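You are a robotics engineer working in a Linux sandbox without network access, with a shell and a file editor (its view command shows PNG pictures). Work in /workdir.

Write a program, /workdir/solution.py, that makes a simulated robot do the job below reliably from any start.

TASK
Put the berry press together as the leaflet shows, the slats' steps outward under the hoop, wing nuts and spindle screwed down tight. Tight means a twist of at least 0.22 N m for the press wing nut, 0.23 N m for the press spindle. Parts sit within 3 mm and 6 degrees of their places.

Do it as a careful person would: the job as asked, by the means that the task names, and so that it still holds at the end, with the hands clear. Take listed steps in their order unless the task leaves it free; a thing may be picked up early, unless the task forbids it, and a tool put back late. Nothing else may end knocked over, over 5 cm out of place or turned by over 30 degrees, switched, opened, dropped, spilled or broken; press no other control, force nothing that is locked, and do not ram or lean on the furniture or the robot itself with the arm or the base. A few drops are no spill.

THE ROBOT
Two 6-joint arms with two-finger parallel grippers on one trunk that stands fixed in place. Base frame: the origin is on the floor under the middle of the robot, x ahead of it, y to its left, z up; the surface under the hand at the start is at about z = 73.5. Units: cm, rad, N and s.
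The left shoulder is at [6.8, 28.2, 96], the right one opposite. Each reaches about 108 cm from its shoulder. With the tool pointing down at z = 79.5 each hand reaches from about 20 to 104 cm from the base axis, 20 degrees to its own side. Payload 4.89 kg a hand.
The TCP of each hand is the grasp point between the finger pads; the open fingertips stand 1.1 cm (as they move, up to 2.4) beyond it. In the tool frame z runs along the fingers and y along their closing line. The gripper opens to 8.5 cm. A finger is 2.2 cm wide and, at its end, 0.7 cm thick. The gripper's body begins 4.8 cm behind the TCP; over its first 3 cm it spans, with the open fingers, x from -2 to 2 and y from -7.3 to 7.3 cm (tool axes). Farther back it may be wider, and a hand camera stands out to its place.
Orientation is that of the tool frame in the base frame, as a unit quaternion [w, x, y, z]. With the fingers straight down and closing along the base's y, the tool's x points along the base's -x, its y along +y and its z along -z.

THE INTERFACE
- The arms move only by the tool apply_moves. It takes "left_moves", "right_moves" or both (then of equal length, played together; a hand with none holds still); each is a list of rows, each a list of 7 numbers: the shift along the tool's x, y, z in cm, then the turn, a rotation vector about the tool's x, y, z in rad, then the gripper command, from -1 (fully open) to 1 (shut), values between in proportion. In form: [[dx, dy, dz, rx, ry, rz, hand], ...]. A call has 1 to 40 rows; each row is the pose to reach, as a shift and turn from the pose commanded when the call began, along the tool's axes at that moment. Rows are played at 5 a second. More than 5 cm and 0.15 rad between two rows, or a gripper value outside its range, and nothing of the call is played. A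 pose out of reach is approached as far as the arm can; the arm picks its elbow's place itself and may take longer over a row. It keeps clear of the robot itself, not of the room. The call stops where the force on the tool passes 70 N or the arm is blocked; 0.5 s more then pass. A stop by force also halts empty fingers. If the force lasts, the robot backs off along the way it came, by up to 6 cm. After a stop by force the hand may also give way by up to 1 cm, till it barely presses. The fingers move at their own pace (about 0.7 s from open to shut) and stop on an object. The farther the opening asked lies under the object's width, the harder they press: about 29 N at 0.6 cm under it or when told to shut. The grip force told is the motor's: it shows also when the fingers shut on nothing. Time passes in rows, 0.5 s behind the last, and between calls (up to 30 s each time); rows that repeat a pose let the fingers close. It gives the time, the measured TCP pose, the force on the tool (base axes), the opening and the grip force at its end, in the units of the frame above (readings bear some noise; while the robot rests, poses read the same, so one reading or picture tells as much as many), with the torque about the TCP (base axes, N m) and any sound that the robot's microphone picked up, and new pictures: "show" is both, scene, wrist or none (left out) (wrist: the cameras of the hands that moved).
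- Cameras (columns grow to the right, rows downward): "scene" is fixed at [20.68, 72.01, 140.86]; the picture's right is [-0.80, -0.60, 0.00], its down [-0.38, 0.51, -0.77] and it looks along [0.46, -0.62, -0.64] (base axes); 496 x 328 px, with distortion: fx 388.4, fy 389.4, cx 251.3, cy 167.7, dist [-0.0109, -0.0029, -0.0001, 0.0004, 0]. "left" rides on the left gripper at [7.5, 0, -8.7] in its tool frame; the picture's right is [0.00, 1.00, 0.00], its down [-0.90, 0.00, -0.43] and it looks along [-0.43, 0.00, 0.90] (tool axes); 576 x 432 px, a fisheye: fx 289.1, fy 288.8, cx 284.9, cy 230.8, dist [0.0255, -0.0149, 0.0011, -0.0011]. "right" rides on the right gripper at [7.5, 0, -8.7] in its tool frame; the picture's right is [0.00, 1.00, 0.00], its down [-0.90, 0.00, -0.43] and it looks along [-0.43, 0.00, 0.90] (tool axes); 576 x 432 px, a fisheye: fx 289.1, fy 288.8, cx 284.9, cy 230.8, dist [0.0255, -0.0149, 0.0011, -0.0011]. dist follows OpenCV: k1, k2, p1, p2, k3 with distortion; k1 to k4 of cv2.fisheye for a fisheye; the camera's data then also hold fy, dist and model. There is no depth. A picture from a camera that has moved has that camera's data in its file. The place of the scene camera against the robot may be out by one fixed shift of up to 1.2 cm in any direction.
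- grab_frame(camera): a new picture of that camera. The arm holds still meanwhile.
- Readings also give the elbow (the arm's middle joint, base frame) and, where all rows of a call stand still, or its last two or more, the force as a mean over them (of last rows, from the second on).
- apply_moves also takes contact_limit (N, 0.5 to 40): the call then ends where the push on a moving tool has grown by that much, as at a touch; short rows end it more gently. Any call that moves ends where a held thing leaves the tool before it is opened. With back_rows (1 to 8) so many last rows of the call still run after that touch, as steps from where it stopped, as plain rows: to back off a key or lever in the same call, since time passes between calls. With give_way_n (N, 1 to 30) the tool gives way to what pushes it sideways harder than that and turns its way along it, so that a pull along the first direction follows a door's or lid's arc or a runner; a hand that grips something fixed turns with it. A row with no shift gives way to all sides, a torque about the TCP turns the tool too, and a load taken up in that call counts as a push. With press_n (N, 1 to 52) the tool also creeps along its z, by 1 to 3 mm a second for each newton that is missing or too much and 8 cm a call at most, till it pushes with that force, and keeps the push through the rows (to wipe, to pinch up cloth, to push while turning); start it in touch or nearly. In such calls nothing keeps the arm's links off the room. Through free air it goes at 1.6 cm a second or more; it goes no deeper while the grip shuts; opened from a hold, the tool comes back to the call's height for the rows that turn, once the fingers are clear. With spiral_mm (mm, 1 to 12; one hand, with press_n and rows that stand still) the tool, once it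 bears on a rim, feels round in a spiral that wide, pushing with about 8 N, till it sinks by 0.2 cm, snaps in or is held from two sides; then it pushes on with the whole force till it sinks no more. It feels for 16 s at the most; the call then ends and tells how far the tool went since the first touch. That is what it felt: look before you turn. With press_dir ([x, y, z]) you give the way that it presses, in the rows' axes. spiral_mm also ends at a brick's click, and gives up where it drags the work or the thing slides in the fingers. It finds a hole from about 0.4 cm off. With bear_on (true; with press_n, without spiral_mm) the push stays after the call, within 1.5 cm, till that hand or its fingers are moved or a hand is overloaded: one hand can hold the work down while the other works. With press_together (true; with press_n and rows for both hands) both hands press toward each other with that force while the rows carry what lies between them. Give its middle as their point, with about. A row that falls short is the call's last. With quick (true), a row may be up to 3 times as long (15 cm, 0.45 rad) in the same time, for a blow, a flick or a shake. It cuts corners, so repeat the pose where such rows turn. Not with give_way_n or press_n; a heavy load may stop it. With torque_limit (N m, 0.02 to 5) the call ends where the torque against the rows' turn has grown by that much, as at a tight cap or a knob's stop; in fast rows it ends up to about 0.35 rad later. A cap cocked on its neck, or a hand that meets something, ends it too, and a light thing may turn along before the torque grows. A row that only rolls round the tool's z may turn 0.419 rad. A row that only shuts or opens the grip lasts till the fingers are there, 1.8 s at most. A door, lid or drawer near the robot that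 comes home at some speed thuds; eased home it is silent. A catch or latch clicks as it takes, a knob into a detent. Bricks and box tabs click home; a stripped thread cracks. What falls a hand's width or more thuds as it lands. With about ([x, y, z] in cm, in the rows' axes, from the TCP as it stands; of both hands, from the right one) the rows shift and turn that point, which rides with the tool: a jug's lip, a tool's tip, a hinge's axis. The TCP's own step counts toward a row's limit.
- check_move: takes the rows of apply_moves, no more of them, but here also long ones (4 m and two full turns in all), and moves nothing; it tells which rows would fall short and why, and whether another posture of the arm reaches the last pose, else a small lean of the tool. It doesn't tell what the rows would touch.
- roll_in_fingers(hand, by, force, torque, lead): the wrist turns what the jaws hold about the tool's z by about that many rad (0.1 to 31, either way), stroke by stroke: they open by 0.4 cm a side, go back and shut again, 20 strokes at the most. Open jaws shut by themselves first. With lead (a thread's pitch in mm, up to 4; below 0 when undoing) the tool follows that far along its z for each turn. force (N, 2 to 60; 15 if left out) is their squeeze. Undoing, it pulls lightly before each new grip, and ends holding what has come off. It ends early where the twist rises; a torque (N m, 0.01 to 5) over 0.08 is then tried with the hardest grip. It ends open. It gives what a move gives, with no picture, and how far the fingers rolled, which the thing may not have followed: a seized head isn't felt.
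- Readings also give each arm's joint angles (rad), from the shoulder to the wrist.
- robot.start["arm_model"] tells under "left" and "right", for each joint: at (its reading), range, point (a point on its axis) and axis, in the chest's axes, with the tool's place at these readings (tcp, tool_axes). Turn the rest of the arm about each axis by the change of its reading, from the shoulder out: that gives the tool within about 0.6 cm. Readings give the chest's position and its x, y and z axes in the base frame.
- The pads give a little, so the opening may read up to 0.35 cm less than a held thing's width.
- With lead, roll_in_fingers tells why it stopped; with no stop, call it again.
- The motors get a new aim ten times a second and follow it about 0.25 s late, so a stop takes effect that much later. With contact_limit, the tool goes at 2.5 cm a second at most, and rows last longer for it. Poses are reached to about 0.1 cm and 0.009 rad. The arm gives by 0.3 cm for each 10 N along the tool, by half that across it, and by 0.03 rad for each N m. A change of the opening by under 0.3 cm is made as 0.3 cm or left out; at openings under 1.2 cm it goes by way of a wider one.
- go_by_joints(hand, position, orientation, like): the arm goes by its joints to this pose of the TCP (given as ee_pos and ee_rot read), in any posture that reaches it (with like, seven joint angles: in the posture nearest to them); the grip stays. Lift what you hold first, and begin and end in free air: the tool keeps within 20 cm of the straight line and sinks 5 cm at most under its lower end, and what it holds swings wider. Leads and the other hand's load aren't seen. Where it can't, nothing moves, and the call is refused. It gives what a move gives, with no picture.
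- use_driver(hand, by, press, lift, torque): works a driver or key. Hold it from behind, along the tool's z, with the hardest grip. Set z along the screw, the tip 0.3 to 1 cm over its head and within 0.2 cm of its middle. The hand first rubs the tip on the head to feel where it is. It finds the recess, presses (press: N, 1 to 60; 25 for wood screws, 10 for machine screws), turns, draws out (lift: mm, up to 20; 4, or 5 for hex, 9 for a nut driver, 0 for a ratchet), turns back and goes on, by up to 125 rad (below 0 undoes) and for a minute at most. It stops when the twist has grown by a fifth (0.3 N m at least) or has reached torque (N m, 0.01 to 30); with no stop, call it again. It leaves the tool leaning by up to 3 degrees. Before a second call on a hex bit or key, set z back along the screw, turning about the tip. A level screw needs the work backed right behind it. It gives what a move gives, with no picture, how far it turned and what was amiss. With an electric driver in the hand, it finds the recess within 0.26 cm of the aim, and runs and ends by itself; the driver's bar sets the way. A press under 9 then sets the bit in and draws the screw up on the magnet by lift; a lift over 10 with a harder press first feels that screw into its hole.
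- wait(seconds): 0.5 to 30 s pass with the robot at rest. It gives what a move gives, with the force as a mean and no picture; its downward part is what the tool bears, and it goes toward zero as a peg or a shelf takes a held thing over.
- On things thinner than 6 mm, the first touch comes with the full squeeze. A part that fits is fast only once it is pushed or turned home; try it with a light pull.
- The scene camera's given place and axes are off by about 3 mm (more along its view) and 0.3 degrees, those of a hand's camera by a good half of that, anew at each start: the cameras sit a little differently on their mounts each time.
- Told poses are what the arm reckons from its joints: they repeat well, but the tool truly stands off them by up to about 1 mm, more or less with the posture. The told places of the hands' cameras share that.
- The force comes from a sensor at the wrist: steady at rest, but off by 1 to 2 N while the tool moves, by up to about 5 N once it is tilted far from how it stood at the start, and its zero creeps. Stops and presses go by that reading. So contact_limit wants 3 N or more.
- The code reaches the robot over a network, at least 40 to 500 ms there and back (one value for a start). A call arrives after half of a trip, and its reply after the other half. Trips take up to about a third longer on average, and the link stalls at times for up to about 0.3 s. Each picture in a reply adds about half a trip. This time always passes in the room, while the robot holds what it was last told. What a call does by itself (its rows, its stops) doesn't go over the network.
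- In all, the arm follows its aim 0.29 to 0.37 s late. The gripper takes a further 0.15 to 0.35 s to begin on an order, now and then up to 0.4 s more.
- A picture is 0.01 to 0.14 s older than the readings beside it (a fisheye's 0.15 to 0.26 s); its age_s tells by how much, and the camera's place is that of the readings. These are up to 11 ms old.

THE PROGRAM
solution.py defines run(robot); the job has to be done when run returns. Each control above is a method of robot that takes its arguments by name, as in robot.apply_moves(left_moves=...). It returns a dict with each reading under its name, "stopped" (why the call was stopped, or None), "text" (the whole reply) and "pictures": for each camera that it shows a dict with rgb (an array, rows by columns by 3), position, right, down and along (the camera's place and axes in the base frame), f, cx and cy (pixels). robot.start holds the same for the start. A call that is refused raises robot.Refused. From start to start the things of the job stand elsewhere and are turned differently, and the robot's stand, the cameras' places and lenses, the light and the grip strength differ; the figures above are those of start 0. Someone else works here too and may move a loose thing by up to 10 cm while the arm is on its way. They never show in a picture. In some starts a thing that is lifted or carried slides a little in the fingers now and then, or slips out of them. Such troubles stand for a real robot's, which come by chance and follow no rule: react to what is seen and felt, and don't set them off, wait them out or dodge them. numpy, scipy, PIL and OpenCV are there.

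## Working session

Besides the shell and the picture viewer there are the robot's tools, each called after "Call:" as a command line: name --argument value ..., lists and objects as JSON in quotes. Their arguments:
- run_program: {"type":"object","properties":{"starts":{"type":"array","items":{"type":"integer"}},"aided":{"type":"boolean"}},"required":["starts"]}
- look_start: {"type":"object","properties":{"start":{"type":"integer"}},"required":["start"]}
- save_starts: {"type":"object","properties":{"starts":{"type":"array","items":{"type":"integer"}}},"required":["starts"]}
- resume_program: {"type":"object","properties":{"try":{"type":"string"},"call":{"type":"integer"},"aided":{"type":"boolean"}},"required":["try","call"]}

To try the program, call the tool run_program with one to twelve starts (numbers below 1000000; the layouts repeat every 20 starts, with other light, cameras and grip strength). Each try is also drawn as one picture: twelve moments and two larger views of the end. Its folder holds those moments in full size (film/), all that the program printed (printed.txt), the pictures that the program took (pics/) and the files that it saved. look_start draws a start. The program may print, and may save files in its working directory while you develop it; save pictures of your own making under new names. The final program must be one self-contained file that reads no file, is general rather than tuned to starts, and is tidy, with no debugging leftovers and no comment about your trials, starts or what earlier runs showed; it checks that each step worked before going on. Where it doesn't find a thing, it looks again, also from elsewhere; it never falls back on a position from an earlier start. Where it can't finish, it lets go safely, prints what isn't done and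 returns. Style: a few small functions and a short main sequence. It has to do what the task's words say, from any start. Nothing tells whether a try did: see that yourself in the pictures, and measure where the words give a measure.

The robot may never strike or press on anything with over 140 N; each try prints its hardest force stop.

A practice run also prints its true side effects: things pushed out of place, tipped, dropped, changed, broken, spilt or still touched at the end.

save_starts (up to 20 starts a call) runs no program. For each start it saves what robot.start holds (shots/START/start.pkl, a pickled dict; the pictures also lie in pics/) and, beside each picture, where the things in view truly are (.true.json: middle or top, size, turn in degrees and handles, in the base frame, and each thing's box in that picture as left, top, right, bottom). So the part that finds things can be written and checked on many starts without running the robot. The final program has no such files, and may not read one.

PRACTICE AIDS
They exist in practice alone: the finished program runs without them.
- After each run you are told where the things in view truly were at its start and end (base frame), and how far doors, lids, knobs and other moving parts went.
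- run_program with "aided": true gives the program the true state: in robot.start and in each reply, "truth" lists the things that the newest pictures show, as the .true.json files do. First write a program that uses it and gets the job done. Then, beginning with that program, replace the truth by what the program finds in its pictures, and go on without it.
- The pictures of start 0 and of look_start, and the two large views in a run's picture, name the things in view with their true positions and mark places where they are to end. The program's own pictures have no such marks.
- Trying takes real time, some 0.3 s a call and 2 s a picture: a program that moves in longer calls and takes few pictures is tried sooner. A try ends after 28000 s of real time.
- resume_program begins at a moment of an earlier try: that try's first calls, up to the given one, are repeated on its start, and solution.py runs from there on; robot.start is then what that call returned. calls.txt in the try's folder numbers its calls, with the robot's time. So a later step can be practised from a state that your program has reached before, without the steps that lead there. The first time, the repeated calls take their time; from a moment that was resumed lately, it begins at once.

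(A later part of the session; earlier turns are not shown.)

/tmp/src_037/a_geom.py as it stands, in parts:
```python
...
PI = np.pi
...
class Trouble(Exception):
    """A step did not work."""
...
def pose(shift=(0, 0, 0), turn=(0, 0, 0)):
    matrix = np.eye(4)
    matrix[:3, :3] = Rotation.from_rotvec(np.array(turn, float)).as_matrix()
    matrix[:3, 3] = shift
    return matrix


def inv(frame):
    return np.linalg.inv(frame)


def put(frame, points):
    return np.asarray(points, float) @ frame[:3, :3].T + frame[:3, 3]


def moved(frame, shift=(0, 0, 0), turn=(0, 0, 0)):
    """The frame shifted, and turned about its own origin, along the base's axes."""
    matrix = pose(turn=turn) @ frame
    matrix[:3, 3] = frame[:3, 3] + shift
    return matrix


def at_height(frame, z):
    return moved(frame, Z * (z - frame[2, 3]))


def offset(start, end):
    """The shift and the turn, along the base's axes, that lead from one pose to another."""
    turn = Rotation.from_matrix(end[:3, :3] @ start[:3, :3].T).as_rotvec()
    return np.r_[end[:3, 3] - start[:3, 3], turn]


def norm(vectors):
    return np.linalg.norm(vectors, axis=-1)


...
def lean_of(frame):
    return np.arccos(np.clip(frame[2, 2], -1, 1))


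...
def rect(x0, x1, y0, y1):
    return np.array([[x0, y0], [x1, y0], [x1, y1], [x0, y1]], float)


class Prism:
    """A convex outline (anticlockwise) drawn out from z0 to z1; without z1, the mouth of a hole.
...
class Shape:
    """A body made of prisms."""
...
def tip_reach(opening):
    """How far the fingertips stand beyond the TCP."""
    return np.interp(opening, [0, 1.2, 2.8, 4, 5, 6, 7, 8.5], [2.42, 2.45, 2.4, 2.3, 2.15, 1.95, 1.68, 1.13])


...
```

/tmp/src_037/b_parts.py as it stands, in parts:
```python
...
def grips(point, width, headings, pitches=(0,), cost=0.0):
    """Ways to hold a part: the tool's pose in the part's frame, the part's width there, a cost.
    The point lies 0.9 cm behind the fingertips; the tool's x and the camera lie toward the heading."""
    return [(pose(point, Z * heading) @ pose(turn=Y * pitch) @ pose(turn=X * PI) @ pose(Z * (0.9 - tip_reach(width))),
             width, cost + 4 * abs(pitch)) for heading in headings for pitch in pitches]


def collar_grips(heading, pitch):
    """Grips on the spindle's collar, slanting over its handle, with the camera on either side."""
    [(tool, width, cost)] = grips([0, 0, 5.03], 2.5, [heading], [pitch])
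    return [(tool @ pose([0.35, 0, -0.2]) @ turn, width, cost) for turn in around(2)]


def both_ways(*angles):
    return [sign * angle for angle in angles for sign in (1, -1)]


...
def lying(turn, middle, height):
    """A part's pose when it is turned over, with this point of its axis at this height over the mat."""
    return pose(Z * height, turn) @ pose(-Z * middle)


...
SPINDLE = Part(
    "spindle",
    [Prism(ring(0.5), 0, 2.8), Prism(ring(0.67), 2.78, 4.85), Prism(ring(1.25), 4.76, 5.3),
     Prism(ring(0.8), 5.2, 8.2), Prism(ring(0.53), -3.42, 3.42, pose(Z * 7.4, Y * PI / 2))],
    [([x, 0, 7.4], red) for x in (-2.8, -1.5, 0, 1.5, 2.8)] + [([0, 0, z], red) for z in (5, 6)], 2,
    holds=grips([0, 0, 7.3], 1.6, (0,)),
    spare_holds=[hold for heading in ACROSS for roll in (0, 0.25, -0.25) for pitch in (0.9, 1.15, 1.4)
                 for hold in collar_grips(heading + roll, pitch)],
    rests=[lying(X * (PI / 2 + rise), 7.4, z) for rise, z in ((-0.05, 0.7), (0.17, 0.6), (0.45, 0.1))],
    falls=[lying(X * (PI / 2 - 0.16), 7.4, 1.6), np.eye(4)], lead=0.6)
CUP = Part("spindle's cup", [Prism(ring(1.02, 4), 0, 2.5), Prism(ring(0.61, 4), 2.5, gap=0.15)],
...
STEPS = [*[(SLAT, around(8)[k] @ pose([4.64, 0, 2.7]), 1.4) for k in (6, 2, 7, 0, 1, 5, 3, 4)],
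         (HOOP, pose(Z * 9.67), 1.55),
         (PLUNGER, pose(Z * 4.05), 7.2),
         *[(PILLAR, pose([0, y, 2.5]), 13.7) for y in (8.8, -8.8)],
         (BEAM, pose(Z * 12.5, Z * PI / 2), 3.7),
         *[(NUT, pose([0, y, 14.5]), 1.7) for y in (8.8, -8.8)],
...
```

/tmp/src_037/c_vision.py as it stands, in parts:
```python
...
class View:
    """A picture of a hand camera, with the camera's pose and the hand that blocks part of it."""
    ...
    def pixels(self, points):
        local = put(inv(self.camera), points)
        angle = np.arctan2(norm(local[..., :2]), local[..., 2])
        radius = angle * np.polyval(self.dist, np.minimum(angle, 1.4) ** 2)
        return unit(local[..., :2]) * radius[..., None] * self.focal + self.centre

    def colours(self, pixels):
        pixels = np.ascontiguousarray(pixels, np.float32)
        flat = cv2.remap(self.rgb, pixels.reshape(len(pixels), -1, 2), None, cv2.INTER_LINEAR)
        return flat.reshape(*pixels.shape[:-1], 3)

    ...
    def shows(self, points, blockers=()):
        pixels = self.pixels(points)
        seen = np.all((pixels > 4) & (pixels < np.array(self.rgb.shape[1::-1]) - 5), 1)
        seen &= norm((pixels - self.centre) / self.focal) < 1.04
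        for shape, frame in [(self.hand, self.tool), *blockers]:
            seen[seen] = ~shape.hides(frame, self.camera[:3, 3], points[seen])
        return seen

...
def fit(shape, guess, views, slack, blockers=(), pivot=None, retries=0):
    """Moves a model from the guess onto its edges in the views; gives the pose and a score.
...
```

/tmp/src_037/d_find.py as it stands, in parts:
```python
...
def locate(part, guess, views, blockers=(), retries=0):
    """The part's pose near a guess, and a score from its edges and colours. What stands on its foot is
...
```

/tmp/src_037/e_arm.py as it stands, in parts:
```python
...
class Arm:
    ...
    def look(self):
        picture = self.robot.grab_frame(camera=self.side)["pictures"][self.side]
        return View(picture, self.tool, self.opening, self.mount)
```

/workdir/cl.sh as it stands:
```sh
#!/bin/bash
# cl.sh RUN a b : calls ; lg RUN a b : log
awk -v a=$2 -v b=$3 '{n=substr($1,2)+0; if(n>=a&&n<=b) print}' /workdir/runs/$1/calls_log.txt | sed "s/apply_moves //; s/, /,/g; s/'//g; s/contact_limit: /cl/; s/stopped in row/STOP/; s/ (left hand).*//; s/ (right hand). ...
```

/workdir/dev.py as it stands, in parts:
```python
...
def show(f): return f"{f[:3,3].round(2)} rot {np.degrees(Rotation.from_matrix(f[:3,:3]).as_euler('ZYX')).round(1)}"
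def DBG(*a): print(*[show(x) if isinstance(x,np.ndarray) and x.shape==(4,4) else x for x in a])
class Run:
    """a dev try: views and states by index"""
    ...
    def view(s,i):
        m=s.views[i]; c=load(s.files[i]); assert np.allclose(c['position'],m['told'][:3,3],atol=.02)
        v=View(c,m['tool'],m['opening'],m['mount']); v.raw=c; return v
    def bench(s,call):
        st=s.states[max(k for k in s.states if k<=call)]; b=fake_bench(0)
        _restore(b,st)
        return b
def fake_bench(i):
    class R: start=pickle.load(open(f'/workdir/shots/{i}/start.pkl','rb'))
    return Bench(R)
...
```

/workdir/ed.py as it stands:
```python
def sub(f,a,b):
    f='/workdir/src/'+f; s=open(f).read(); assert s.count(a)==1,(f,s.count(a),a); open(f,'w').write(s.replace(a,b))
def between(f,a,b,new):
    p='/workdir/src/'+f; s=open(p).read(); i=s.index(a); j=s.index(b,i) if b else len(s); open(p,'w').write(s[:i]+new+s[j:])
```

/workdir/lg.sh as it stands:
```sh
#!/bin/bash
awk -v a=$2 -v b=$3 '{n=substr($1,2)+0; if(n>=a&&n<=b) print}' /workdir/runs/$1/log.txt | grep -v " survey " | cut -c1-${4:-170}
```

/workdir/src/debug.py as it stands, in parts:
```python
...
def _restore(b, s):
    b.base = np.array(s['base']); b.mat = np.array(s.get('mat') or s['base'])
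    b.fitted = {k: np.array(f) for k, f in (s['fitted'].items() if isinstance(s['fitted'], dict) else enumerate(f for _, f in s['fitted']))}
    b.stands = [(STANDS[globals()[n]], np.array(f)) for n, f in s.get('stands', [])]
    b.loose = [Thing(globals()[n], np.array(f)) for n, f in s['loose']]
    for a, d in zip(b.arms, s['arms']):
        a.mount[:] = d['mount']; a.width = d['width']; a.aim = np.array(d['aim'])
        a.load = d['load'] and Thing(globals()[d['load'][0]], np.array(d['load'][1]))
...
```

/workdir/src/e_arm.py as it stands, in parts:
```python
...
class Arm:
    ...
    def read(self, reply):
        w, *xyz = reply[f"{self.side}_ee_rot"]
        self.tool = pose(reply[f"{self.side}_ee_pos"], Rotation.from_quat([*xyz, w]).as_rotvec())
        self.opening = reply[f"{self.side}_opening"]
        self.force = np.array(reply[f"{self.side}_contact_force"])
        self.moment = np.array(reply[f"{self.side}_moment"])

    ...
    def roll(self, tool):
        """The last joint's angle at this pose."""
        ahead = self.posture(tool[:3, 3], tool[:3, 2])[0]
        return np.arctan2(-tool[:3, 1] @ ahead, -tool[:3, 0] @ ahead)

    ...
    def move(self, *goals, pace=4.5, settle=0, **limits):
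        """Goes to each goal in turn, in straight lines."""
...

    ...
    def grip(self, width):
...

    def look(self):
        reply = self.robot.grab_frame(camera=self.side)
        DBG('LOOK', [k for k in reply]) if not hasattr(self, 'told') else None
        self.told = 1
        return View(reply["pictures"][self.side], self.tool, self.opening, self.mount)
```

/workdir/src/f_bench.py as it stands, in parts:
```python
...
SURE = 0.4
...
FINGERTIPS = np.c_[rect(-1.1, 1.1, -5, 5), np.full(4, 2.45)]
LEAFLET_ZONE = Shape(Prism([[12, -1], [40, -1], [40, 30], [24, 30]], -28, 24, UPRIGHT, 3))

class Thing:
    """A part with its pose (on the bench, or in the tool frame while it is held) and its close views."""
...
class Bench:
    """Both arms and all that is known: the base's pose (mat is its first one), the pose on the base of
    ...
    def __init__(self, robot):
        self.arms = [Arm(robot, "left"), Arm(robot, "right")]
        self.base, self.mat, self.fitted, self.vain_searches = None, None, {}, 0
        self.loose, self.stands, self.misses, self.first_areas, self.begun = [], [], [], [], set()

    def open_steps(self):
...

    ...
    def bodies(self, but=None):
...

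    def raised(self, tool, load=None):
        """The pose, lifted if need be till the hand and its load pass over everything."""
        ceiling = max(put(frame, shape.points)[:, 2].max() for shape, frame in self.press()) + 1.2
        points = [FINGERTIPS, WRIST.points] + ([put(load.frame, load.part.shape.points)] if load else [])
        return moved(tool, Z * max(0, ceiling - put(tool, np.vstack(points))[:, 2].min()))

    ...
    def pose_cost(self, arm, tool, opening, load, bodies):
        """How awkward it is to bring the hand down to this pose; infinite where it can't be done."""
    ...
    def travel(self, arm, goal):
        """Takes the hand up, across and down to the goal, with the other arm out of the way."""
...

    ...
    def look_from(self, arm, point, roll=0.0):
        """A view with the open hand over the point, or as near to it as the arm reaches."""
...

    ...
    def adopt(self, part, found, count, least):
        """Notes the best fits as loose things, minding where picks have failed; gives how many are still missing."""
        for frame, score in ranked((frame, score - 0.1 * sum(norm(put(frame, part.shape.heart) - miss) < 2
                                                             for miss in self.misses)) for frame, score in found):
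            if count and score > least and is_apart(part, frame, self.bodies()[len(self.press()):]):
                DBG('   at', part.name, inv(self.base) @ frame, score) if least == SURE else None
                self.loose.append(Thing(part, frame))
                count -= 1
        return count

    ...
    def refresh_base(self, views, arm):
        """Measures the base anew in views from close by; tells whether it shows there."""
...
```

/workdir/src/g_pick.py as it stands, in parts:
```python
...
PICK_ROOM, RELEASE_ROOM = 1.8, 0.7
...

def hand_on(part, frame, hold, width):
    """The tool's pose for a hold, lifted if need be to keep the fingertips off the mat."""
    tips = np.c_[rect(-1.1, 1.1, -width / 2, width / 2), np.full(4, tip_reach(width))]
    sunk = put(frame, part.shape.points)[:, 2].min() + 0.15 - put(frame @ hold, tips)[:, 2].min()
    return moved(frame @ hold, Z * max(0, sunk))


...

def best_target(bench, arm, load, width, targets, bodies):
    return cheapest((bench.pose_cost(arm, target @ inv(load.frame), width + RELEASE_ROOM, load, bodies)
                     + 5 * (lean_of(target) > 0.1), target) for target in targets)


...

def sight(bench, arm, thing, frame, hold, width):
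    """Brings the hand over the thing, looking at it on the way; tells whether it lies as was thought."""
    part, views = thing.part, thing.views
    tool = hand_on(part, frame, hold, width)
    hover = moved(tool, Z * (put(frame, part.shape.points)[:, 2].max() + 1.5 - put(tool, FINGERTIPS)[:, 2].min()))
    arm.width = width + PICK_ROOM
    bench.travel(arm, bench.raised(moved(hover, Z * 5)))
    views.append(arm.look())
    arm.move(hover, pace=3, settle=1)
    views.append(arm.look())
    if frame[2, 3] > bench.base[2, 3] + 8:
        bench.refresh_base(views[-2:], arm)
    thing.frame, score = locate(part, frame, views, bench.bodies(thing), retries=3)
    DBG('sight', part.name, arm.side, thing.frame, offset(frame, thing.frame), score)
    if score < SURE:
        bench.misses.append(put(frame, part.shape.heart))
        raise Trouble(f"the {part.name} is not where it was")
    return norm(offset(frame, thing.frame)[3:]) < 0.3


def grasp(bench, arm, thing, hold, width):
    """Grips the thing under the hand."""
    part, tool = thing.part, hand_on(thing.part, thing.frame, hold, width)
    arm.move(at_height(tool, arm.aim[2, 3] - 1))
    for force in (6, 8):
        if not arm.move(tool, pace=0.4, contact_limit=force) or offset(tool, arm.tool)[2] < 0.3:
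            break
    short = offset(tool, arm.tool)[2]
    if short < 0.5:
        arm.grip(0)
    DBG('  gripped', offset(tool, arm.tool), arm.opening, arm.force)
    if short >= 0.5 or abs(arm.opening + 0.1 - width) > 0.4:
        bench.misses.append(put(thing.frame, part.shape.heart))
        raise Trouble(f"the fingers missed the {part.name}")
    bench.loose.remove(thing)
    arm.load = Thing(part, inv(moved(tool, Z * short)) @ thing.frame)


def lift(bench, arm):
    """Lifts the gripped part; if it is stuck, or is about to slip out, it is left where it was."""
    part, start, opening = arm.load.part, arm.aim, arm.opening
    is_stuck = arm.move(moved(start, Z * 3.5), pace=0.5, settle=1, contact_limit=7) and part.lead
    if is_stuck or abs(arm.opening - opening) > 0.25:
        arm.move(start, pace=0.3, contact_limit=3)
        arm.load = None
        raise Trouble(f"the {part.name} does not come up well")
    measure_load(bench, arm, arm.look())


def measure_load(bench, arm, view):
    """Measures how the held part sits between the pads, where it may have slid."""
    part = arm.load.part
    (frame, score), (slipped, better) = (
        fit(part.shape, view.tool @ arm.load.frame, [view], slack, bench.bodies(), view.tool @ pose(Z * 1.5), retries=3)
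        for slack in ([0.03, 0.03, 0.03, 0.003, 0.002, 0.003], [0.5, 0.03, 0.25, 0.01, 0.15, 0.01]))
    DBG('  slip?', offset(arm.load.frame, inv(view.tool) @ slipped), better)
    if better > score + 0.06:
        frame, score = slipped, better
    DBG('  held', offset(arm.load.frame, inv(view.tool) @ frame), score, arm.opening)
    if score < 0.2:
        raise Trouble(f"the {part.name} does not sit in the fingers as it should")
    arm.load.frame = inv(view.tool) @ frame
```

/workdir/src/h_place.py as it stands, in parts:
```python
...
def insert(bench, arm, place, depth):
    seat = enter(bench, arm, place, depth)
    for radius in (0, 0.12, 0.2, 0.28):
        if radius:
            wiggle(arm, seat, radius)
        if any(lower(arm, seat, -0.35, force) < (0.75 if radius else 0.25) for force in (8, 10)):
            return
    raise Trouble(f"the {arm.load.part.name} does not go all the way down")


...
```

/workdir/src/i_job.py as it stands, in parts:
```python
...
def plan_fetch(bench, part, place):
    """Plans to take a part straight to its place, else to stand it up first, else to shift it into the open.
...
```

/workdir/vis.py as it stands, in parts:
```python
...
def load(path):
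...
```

View /tmp/a.png

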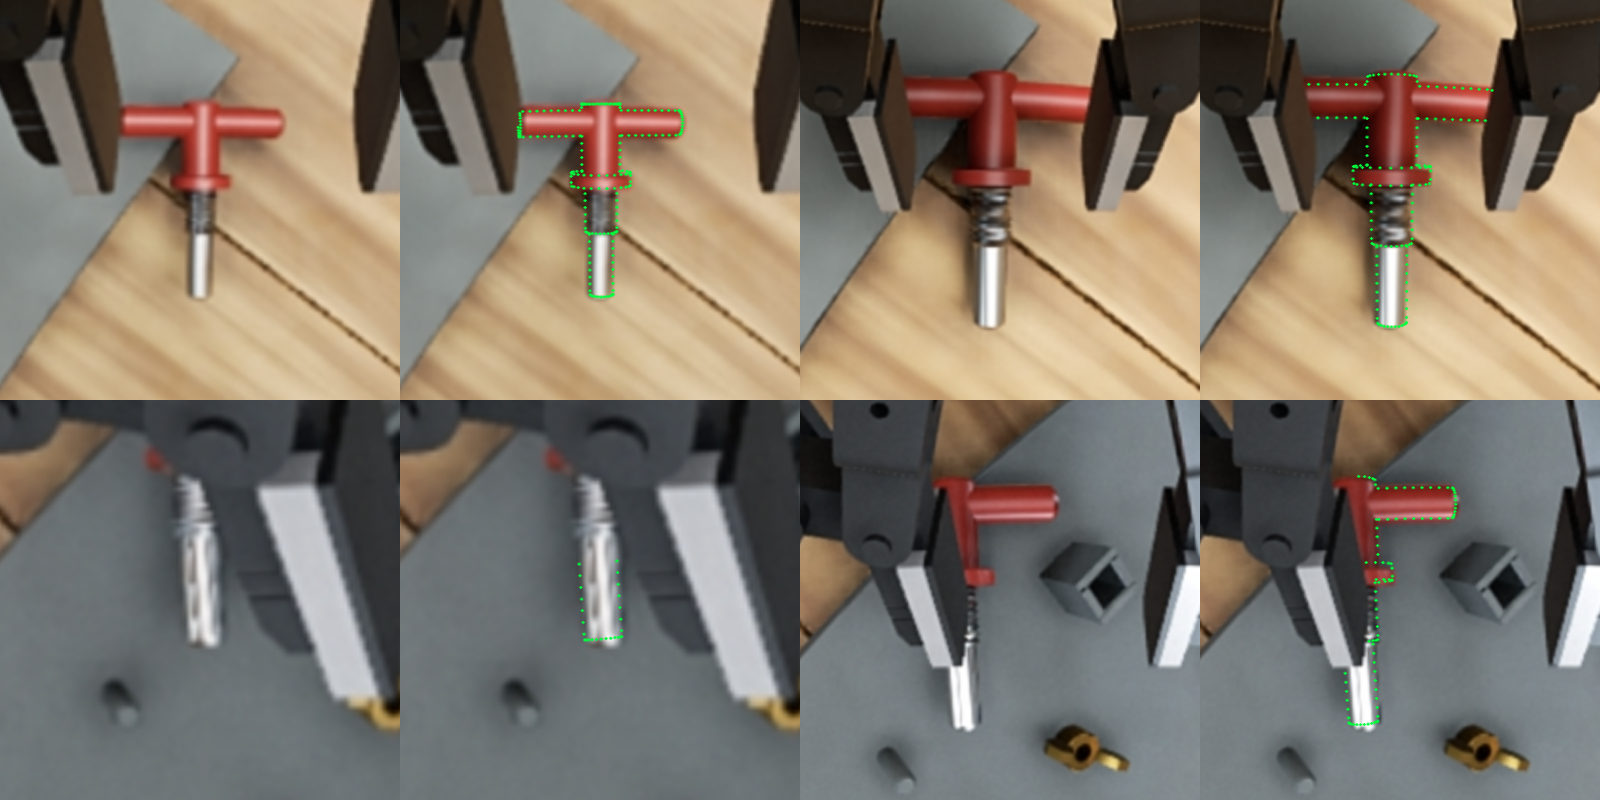

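```bash
cd /workdir && cat > /tmp/t.py <<'EOF'
exec(open('dev.py').read())
def mk(x0,x1,y0,y1,z): return Shape(Prism(rect(x0,x1,y0,y1),z,gap=1.0))
for s in (10,15,21,26,22,0,3,4,13,14):
    R=Run(f'runs/038_start{s}'); b=R.bench(45)
    vs=[R.view(i) for i in range(10,19)]
    par=dict(x0=-21.,x1=12.,y0=-44.,y1=44.)
    # scan each side for the strongest edge
    out={}
    for k in par:
        best=[]
        for d in np.arange(-4,4,0.1):
            v=par[k]+d
            if k[0]=='x': t=np.linspace(-40,40,81); P=np.c_[np.full(81,v),t,np.zeros(81)]; n=X*np.sign(par[k])
            else: t=np.linspace(-18,9,81); P=np.c_[t,np.full(81,v),np.zeros(81)]; n=Y*np.sign(par[k])
            tot=[]
            for w in vs:
                A,B=put(b.mat,P-0.15*n),put(b.mat,P+0.15*n); ok=w.shows(A)
                if ok.sum()>3: tot+=list(norm(w.colours(w.pixels(A[ok]))-w.colours(w.pixels(B[ok]))))
            best.append((np.median(tot) if tot else 0,v))
        out[k]=round(max(best)[1],1),int(max(best)[0])
    print(s,show(b.mat),out)
EOF
python3 - < /tmp/t.py; ./lg.sh 038_start15 230 236; ./lg.sh 038_start10 60 135 150 | grep -v "placed\|base"; ./lg.sh 038_start4 66 86 120
```

```text
10 [72.84  5.89 74.31] rot [1.1 0.  0. ] {'x0': (np.float64(-21.0), 35), 'x1': (np.float64(11.9), 28), 'y0': (np.float64(-44.0), 29), 'y1': (np.float64(44.0), 36)}
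15 [58.62  4.41 74.27] rot [-0.4  0.   0. ] {'x0': (np.float64(-21.1), 30), 'x1': (np.float64(11.8), 23), 'y0': (np.float64(-44.0), 29), 'y1': (np.float64(43.9), 30)}
21 [67.48  6.57 74.26] rot [-0.1  0.   0. ] {'x0': (np.float64(-24.9), 39), 'x1': (np.float64(12.1), 33), 'y0': (np.float64(-44.0), 32), 'y1': (np.float64(43.9), 34)}
26 [58.02  8.85 74.25] rot [-0.8  0.   0. ] {'x0': (np.float64(-20.9), 36), 'x1': (np.float64(12.0), 25), 'y0': (np.float64(-44.0), 23), 'y1': (np.float64(43.9), 30)}
22 [62.99  5.58 74.28] rot [-0.9  0.   0. ] {'x0': (np.float64(-21.0), 34), 'x1': (np.float64(12.0), 28), 'y0': (np.float64(-44.0), 30), 'y1': (np.float64(44.0), 35)}
0 [67.55  6.44 74.29] rot [-0.1  0.   0. ] {'x0': (np.float64(-21.0), 43), 'x1': (np.float64(12.0), 29), 'y0': (np.float64(-44.0), 27), 'y1': (np.float64(44.0), 31)}
3 [72.45  6.44 74.29] rot [0. 0. 0.] {'x0': (np.float64(-24.6), 33), 'x1': (np.float64(12.0), 31), 'y0': (np.float64(-44.0), 27), 'y1': (np.float64(43.9), 31)}
4 [62.52 -8.52 74.25] rot [-0.  0.  0.] {'x0': (np.float64(-21.0), 34), 'x1': (np.float64(12.0), 30), 'y0': (np.float64(-44.0), 29), 'y1': (np.float64(44.0), 30)}
13 [67.53 -8.55 74.32] rot [0.1 0.  0. ] {'x0': (np.float64(-21.0), 44), 'x1': (np.float64(12.0), 26), 'y0': (np.float64(-43.9), 25), 'y1': (np.float64(44.0), 24)}
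14 [77.53 11.42 74.24] rot [-0.1  0.   0. ] {'x0': (np.float64(-21.0), 35), 'x1': (np.float64(13.8), 45), 'y0': (np.float64(-44.0), 26), 'y1': (np.float64(44.0), 30)}
c232 v56 sight spindle right [62.6 -34.3 76.45]r[-39.8 18.6 101.6] [-0.12 0.12 0.13]d[1.3 -0.4 1.7] 0.56
c235 v56 gripped [-0.02 0.08 1.06]d[0.2 -0.3 -0.2] 4.36 [2.5 0.4 2.6]
c235 v56 TROUBLE the fingers missed the spindle
c63 v26 sight pillar right [80.34 -25.98 74.31]r[179.5 -0. 0.] [-0.01 0. 0.]d[-0. 0.1 -1.2] 0.88
c66 v26 gripped [0.01 0.11 0.02]d[0. -0. 0.2] 2.19 [0.7 -0.4 0.7]
c68 v27 slip? [0.08 -0.11 -0.02]d[0.6 1.3 -0.] 0.52
c68 v27 held [0.08 -0.11 -0.02]d[0.6 1.3 -0.] 0.52 2.19
c69 v27 TEXT ['stopped in row 15 (right hand): the held thing left the tool; the commanded pose is now the measured one']
c69 v27 TROUBLE the pillar slipped out of the fingers
c91 v36 strays pillar [0.86, 0.85, 0.8, 0.55, 0.5, 0.43]
c91 v36 at pillar [-1.64 -20.65 1.16]r[-64.3 89.1 156.] 0.86
c91 v36 PLAN pillar 6.70 True right [1.09 0. 9.26]r[0. 45.8 180.] 2.15
c95 v38 sight pillar right [63.74 -8.33 75.27]r[56. -86.4 84.5] [-0. 0.06 -0.06]d[-2.2 2.4 -0.] 0.83
c98 v38 gripped [0.03 -0.01 1.55]d[0. -0.7 0.3] 3.99 [-0.5 -1.4 4.5]
c98 v38 TROUBLE the fingers missed the pillar
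c123 v47 strays pillar [0.87, 0.87, 0.82, 0.61, 0.59, 0.46]
c123 v47 at pillar [-1.61 -20.64 1.17]r[-83.7 89.2 136.6] 0.77
c123 v47 PLAN pillar 6.72 True right [1.09 0. 9.26]r[0. 45.8 180.] 2.15
c127 v49 sight pillar right [63.73 -8.32 75.3]r[54. -83.8 86.5] [0. 0.04 -0.07]d[-4.2 3.8 0.1] 0.84
c130 v49 gripped [-0.18 -0.01 1.64]d[0.1 0.5 -0.2] 3.93 [0. -2.2 2.8]
c130 v49 TROUBLE the fingers missed the pillar
c66 v26 gripped [-0.02 0.01 0.05]d[-0.4 0.2 -0.] 2.21 [0.1 0.2 0.1]
c68 v27 slip? [0.24 0.04 0.09]d[-0.2 2. 0.] 0.50
c68 v27 held [0. 0.03 0.]d[-0.1 -0. -0.] 0.47 2.21
c70 v28 slip? [0.24 0. 0.14]d[-0. 1.7 0.] 0.52
c70 v28 held [-0. -0. -0.]d[-0. -0. 0.] 0.48 2.21
c70 v28 base [-0.01 -0.05 0.]d[-0. -0. 0.1] 0.79
c70 v28 miss [0.01 -0.1 -0.4]d[0. -0.2 0.3] lag [0.03 0.07 0.05]d[-0.1 0.2 -0.2]
c72 v29 base [0.03 0.03 0.]d[-0. -0. -0.1] 0.78
c72 v29 miss [0.05 -0.05 -0.07]d[0. -0.3 0.2] lag [0.02 0.09 0.07]d[-0. 0.3 -0.3]
c74 v29 lowered [-0.01 0.06 13.16]d[-0. 0.2 -0.2] [-0.1 0.6 -0.3] [-0.08 -0.01 0.02]
c75 v29 lowered [0.02 0.04 1.02]d[-0. 0.2 -0.2] [-0.3 0.5 0.8] [-0.05 -0.06 0.02]
c76 v29 lowered [0.02 -0.03 1.02]d[-0.3 -0.3 0.3] [-0.4 0.6 0.8] [0.04 -0.11 0.02]
c78 v29 lowered [-0.01 0.01 1.01]d[-0. 0.1 -0.1] [0.3 0.5 1.4] [0.01 -0.08 0.01]
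c79 v29 lowered [-0.03 -0.02 1.01]d[-0. 0.1 -0.1] [0. 0.4 0.7] [0.02 -0.1 0.]
c81 v29 lowered [0.07 -0.08 1.]d[-0.3 -0.1 0.3] [0.2 0.9 1.] [-0.06 -0.08 0.01]
c82 v29 lowered [-0.05 -0.02 0.99]d[-0. 0.3 -0.2] [0.6 0.2 0.9] [-0.09 -0.07 0.]
c84 v29 lowered [0.05 0.07 0.97]d[0.3 -0.2 0.1] [0. -0.1 1.1] [-0.03 -0.12 0.]
c85 v29 lowered [0.02 0.05 0.97]d[-0. -0. 0.1] [-0.7 0. 0.1] [0.02 -0.08 0.02]
c85 v29 TROUBLE the pillar does not go all the way down
c85 v29 set down pillar 0.01 [47.53 -0.51 74.25]r[-135. 0. 0.]
```

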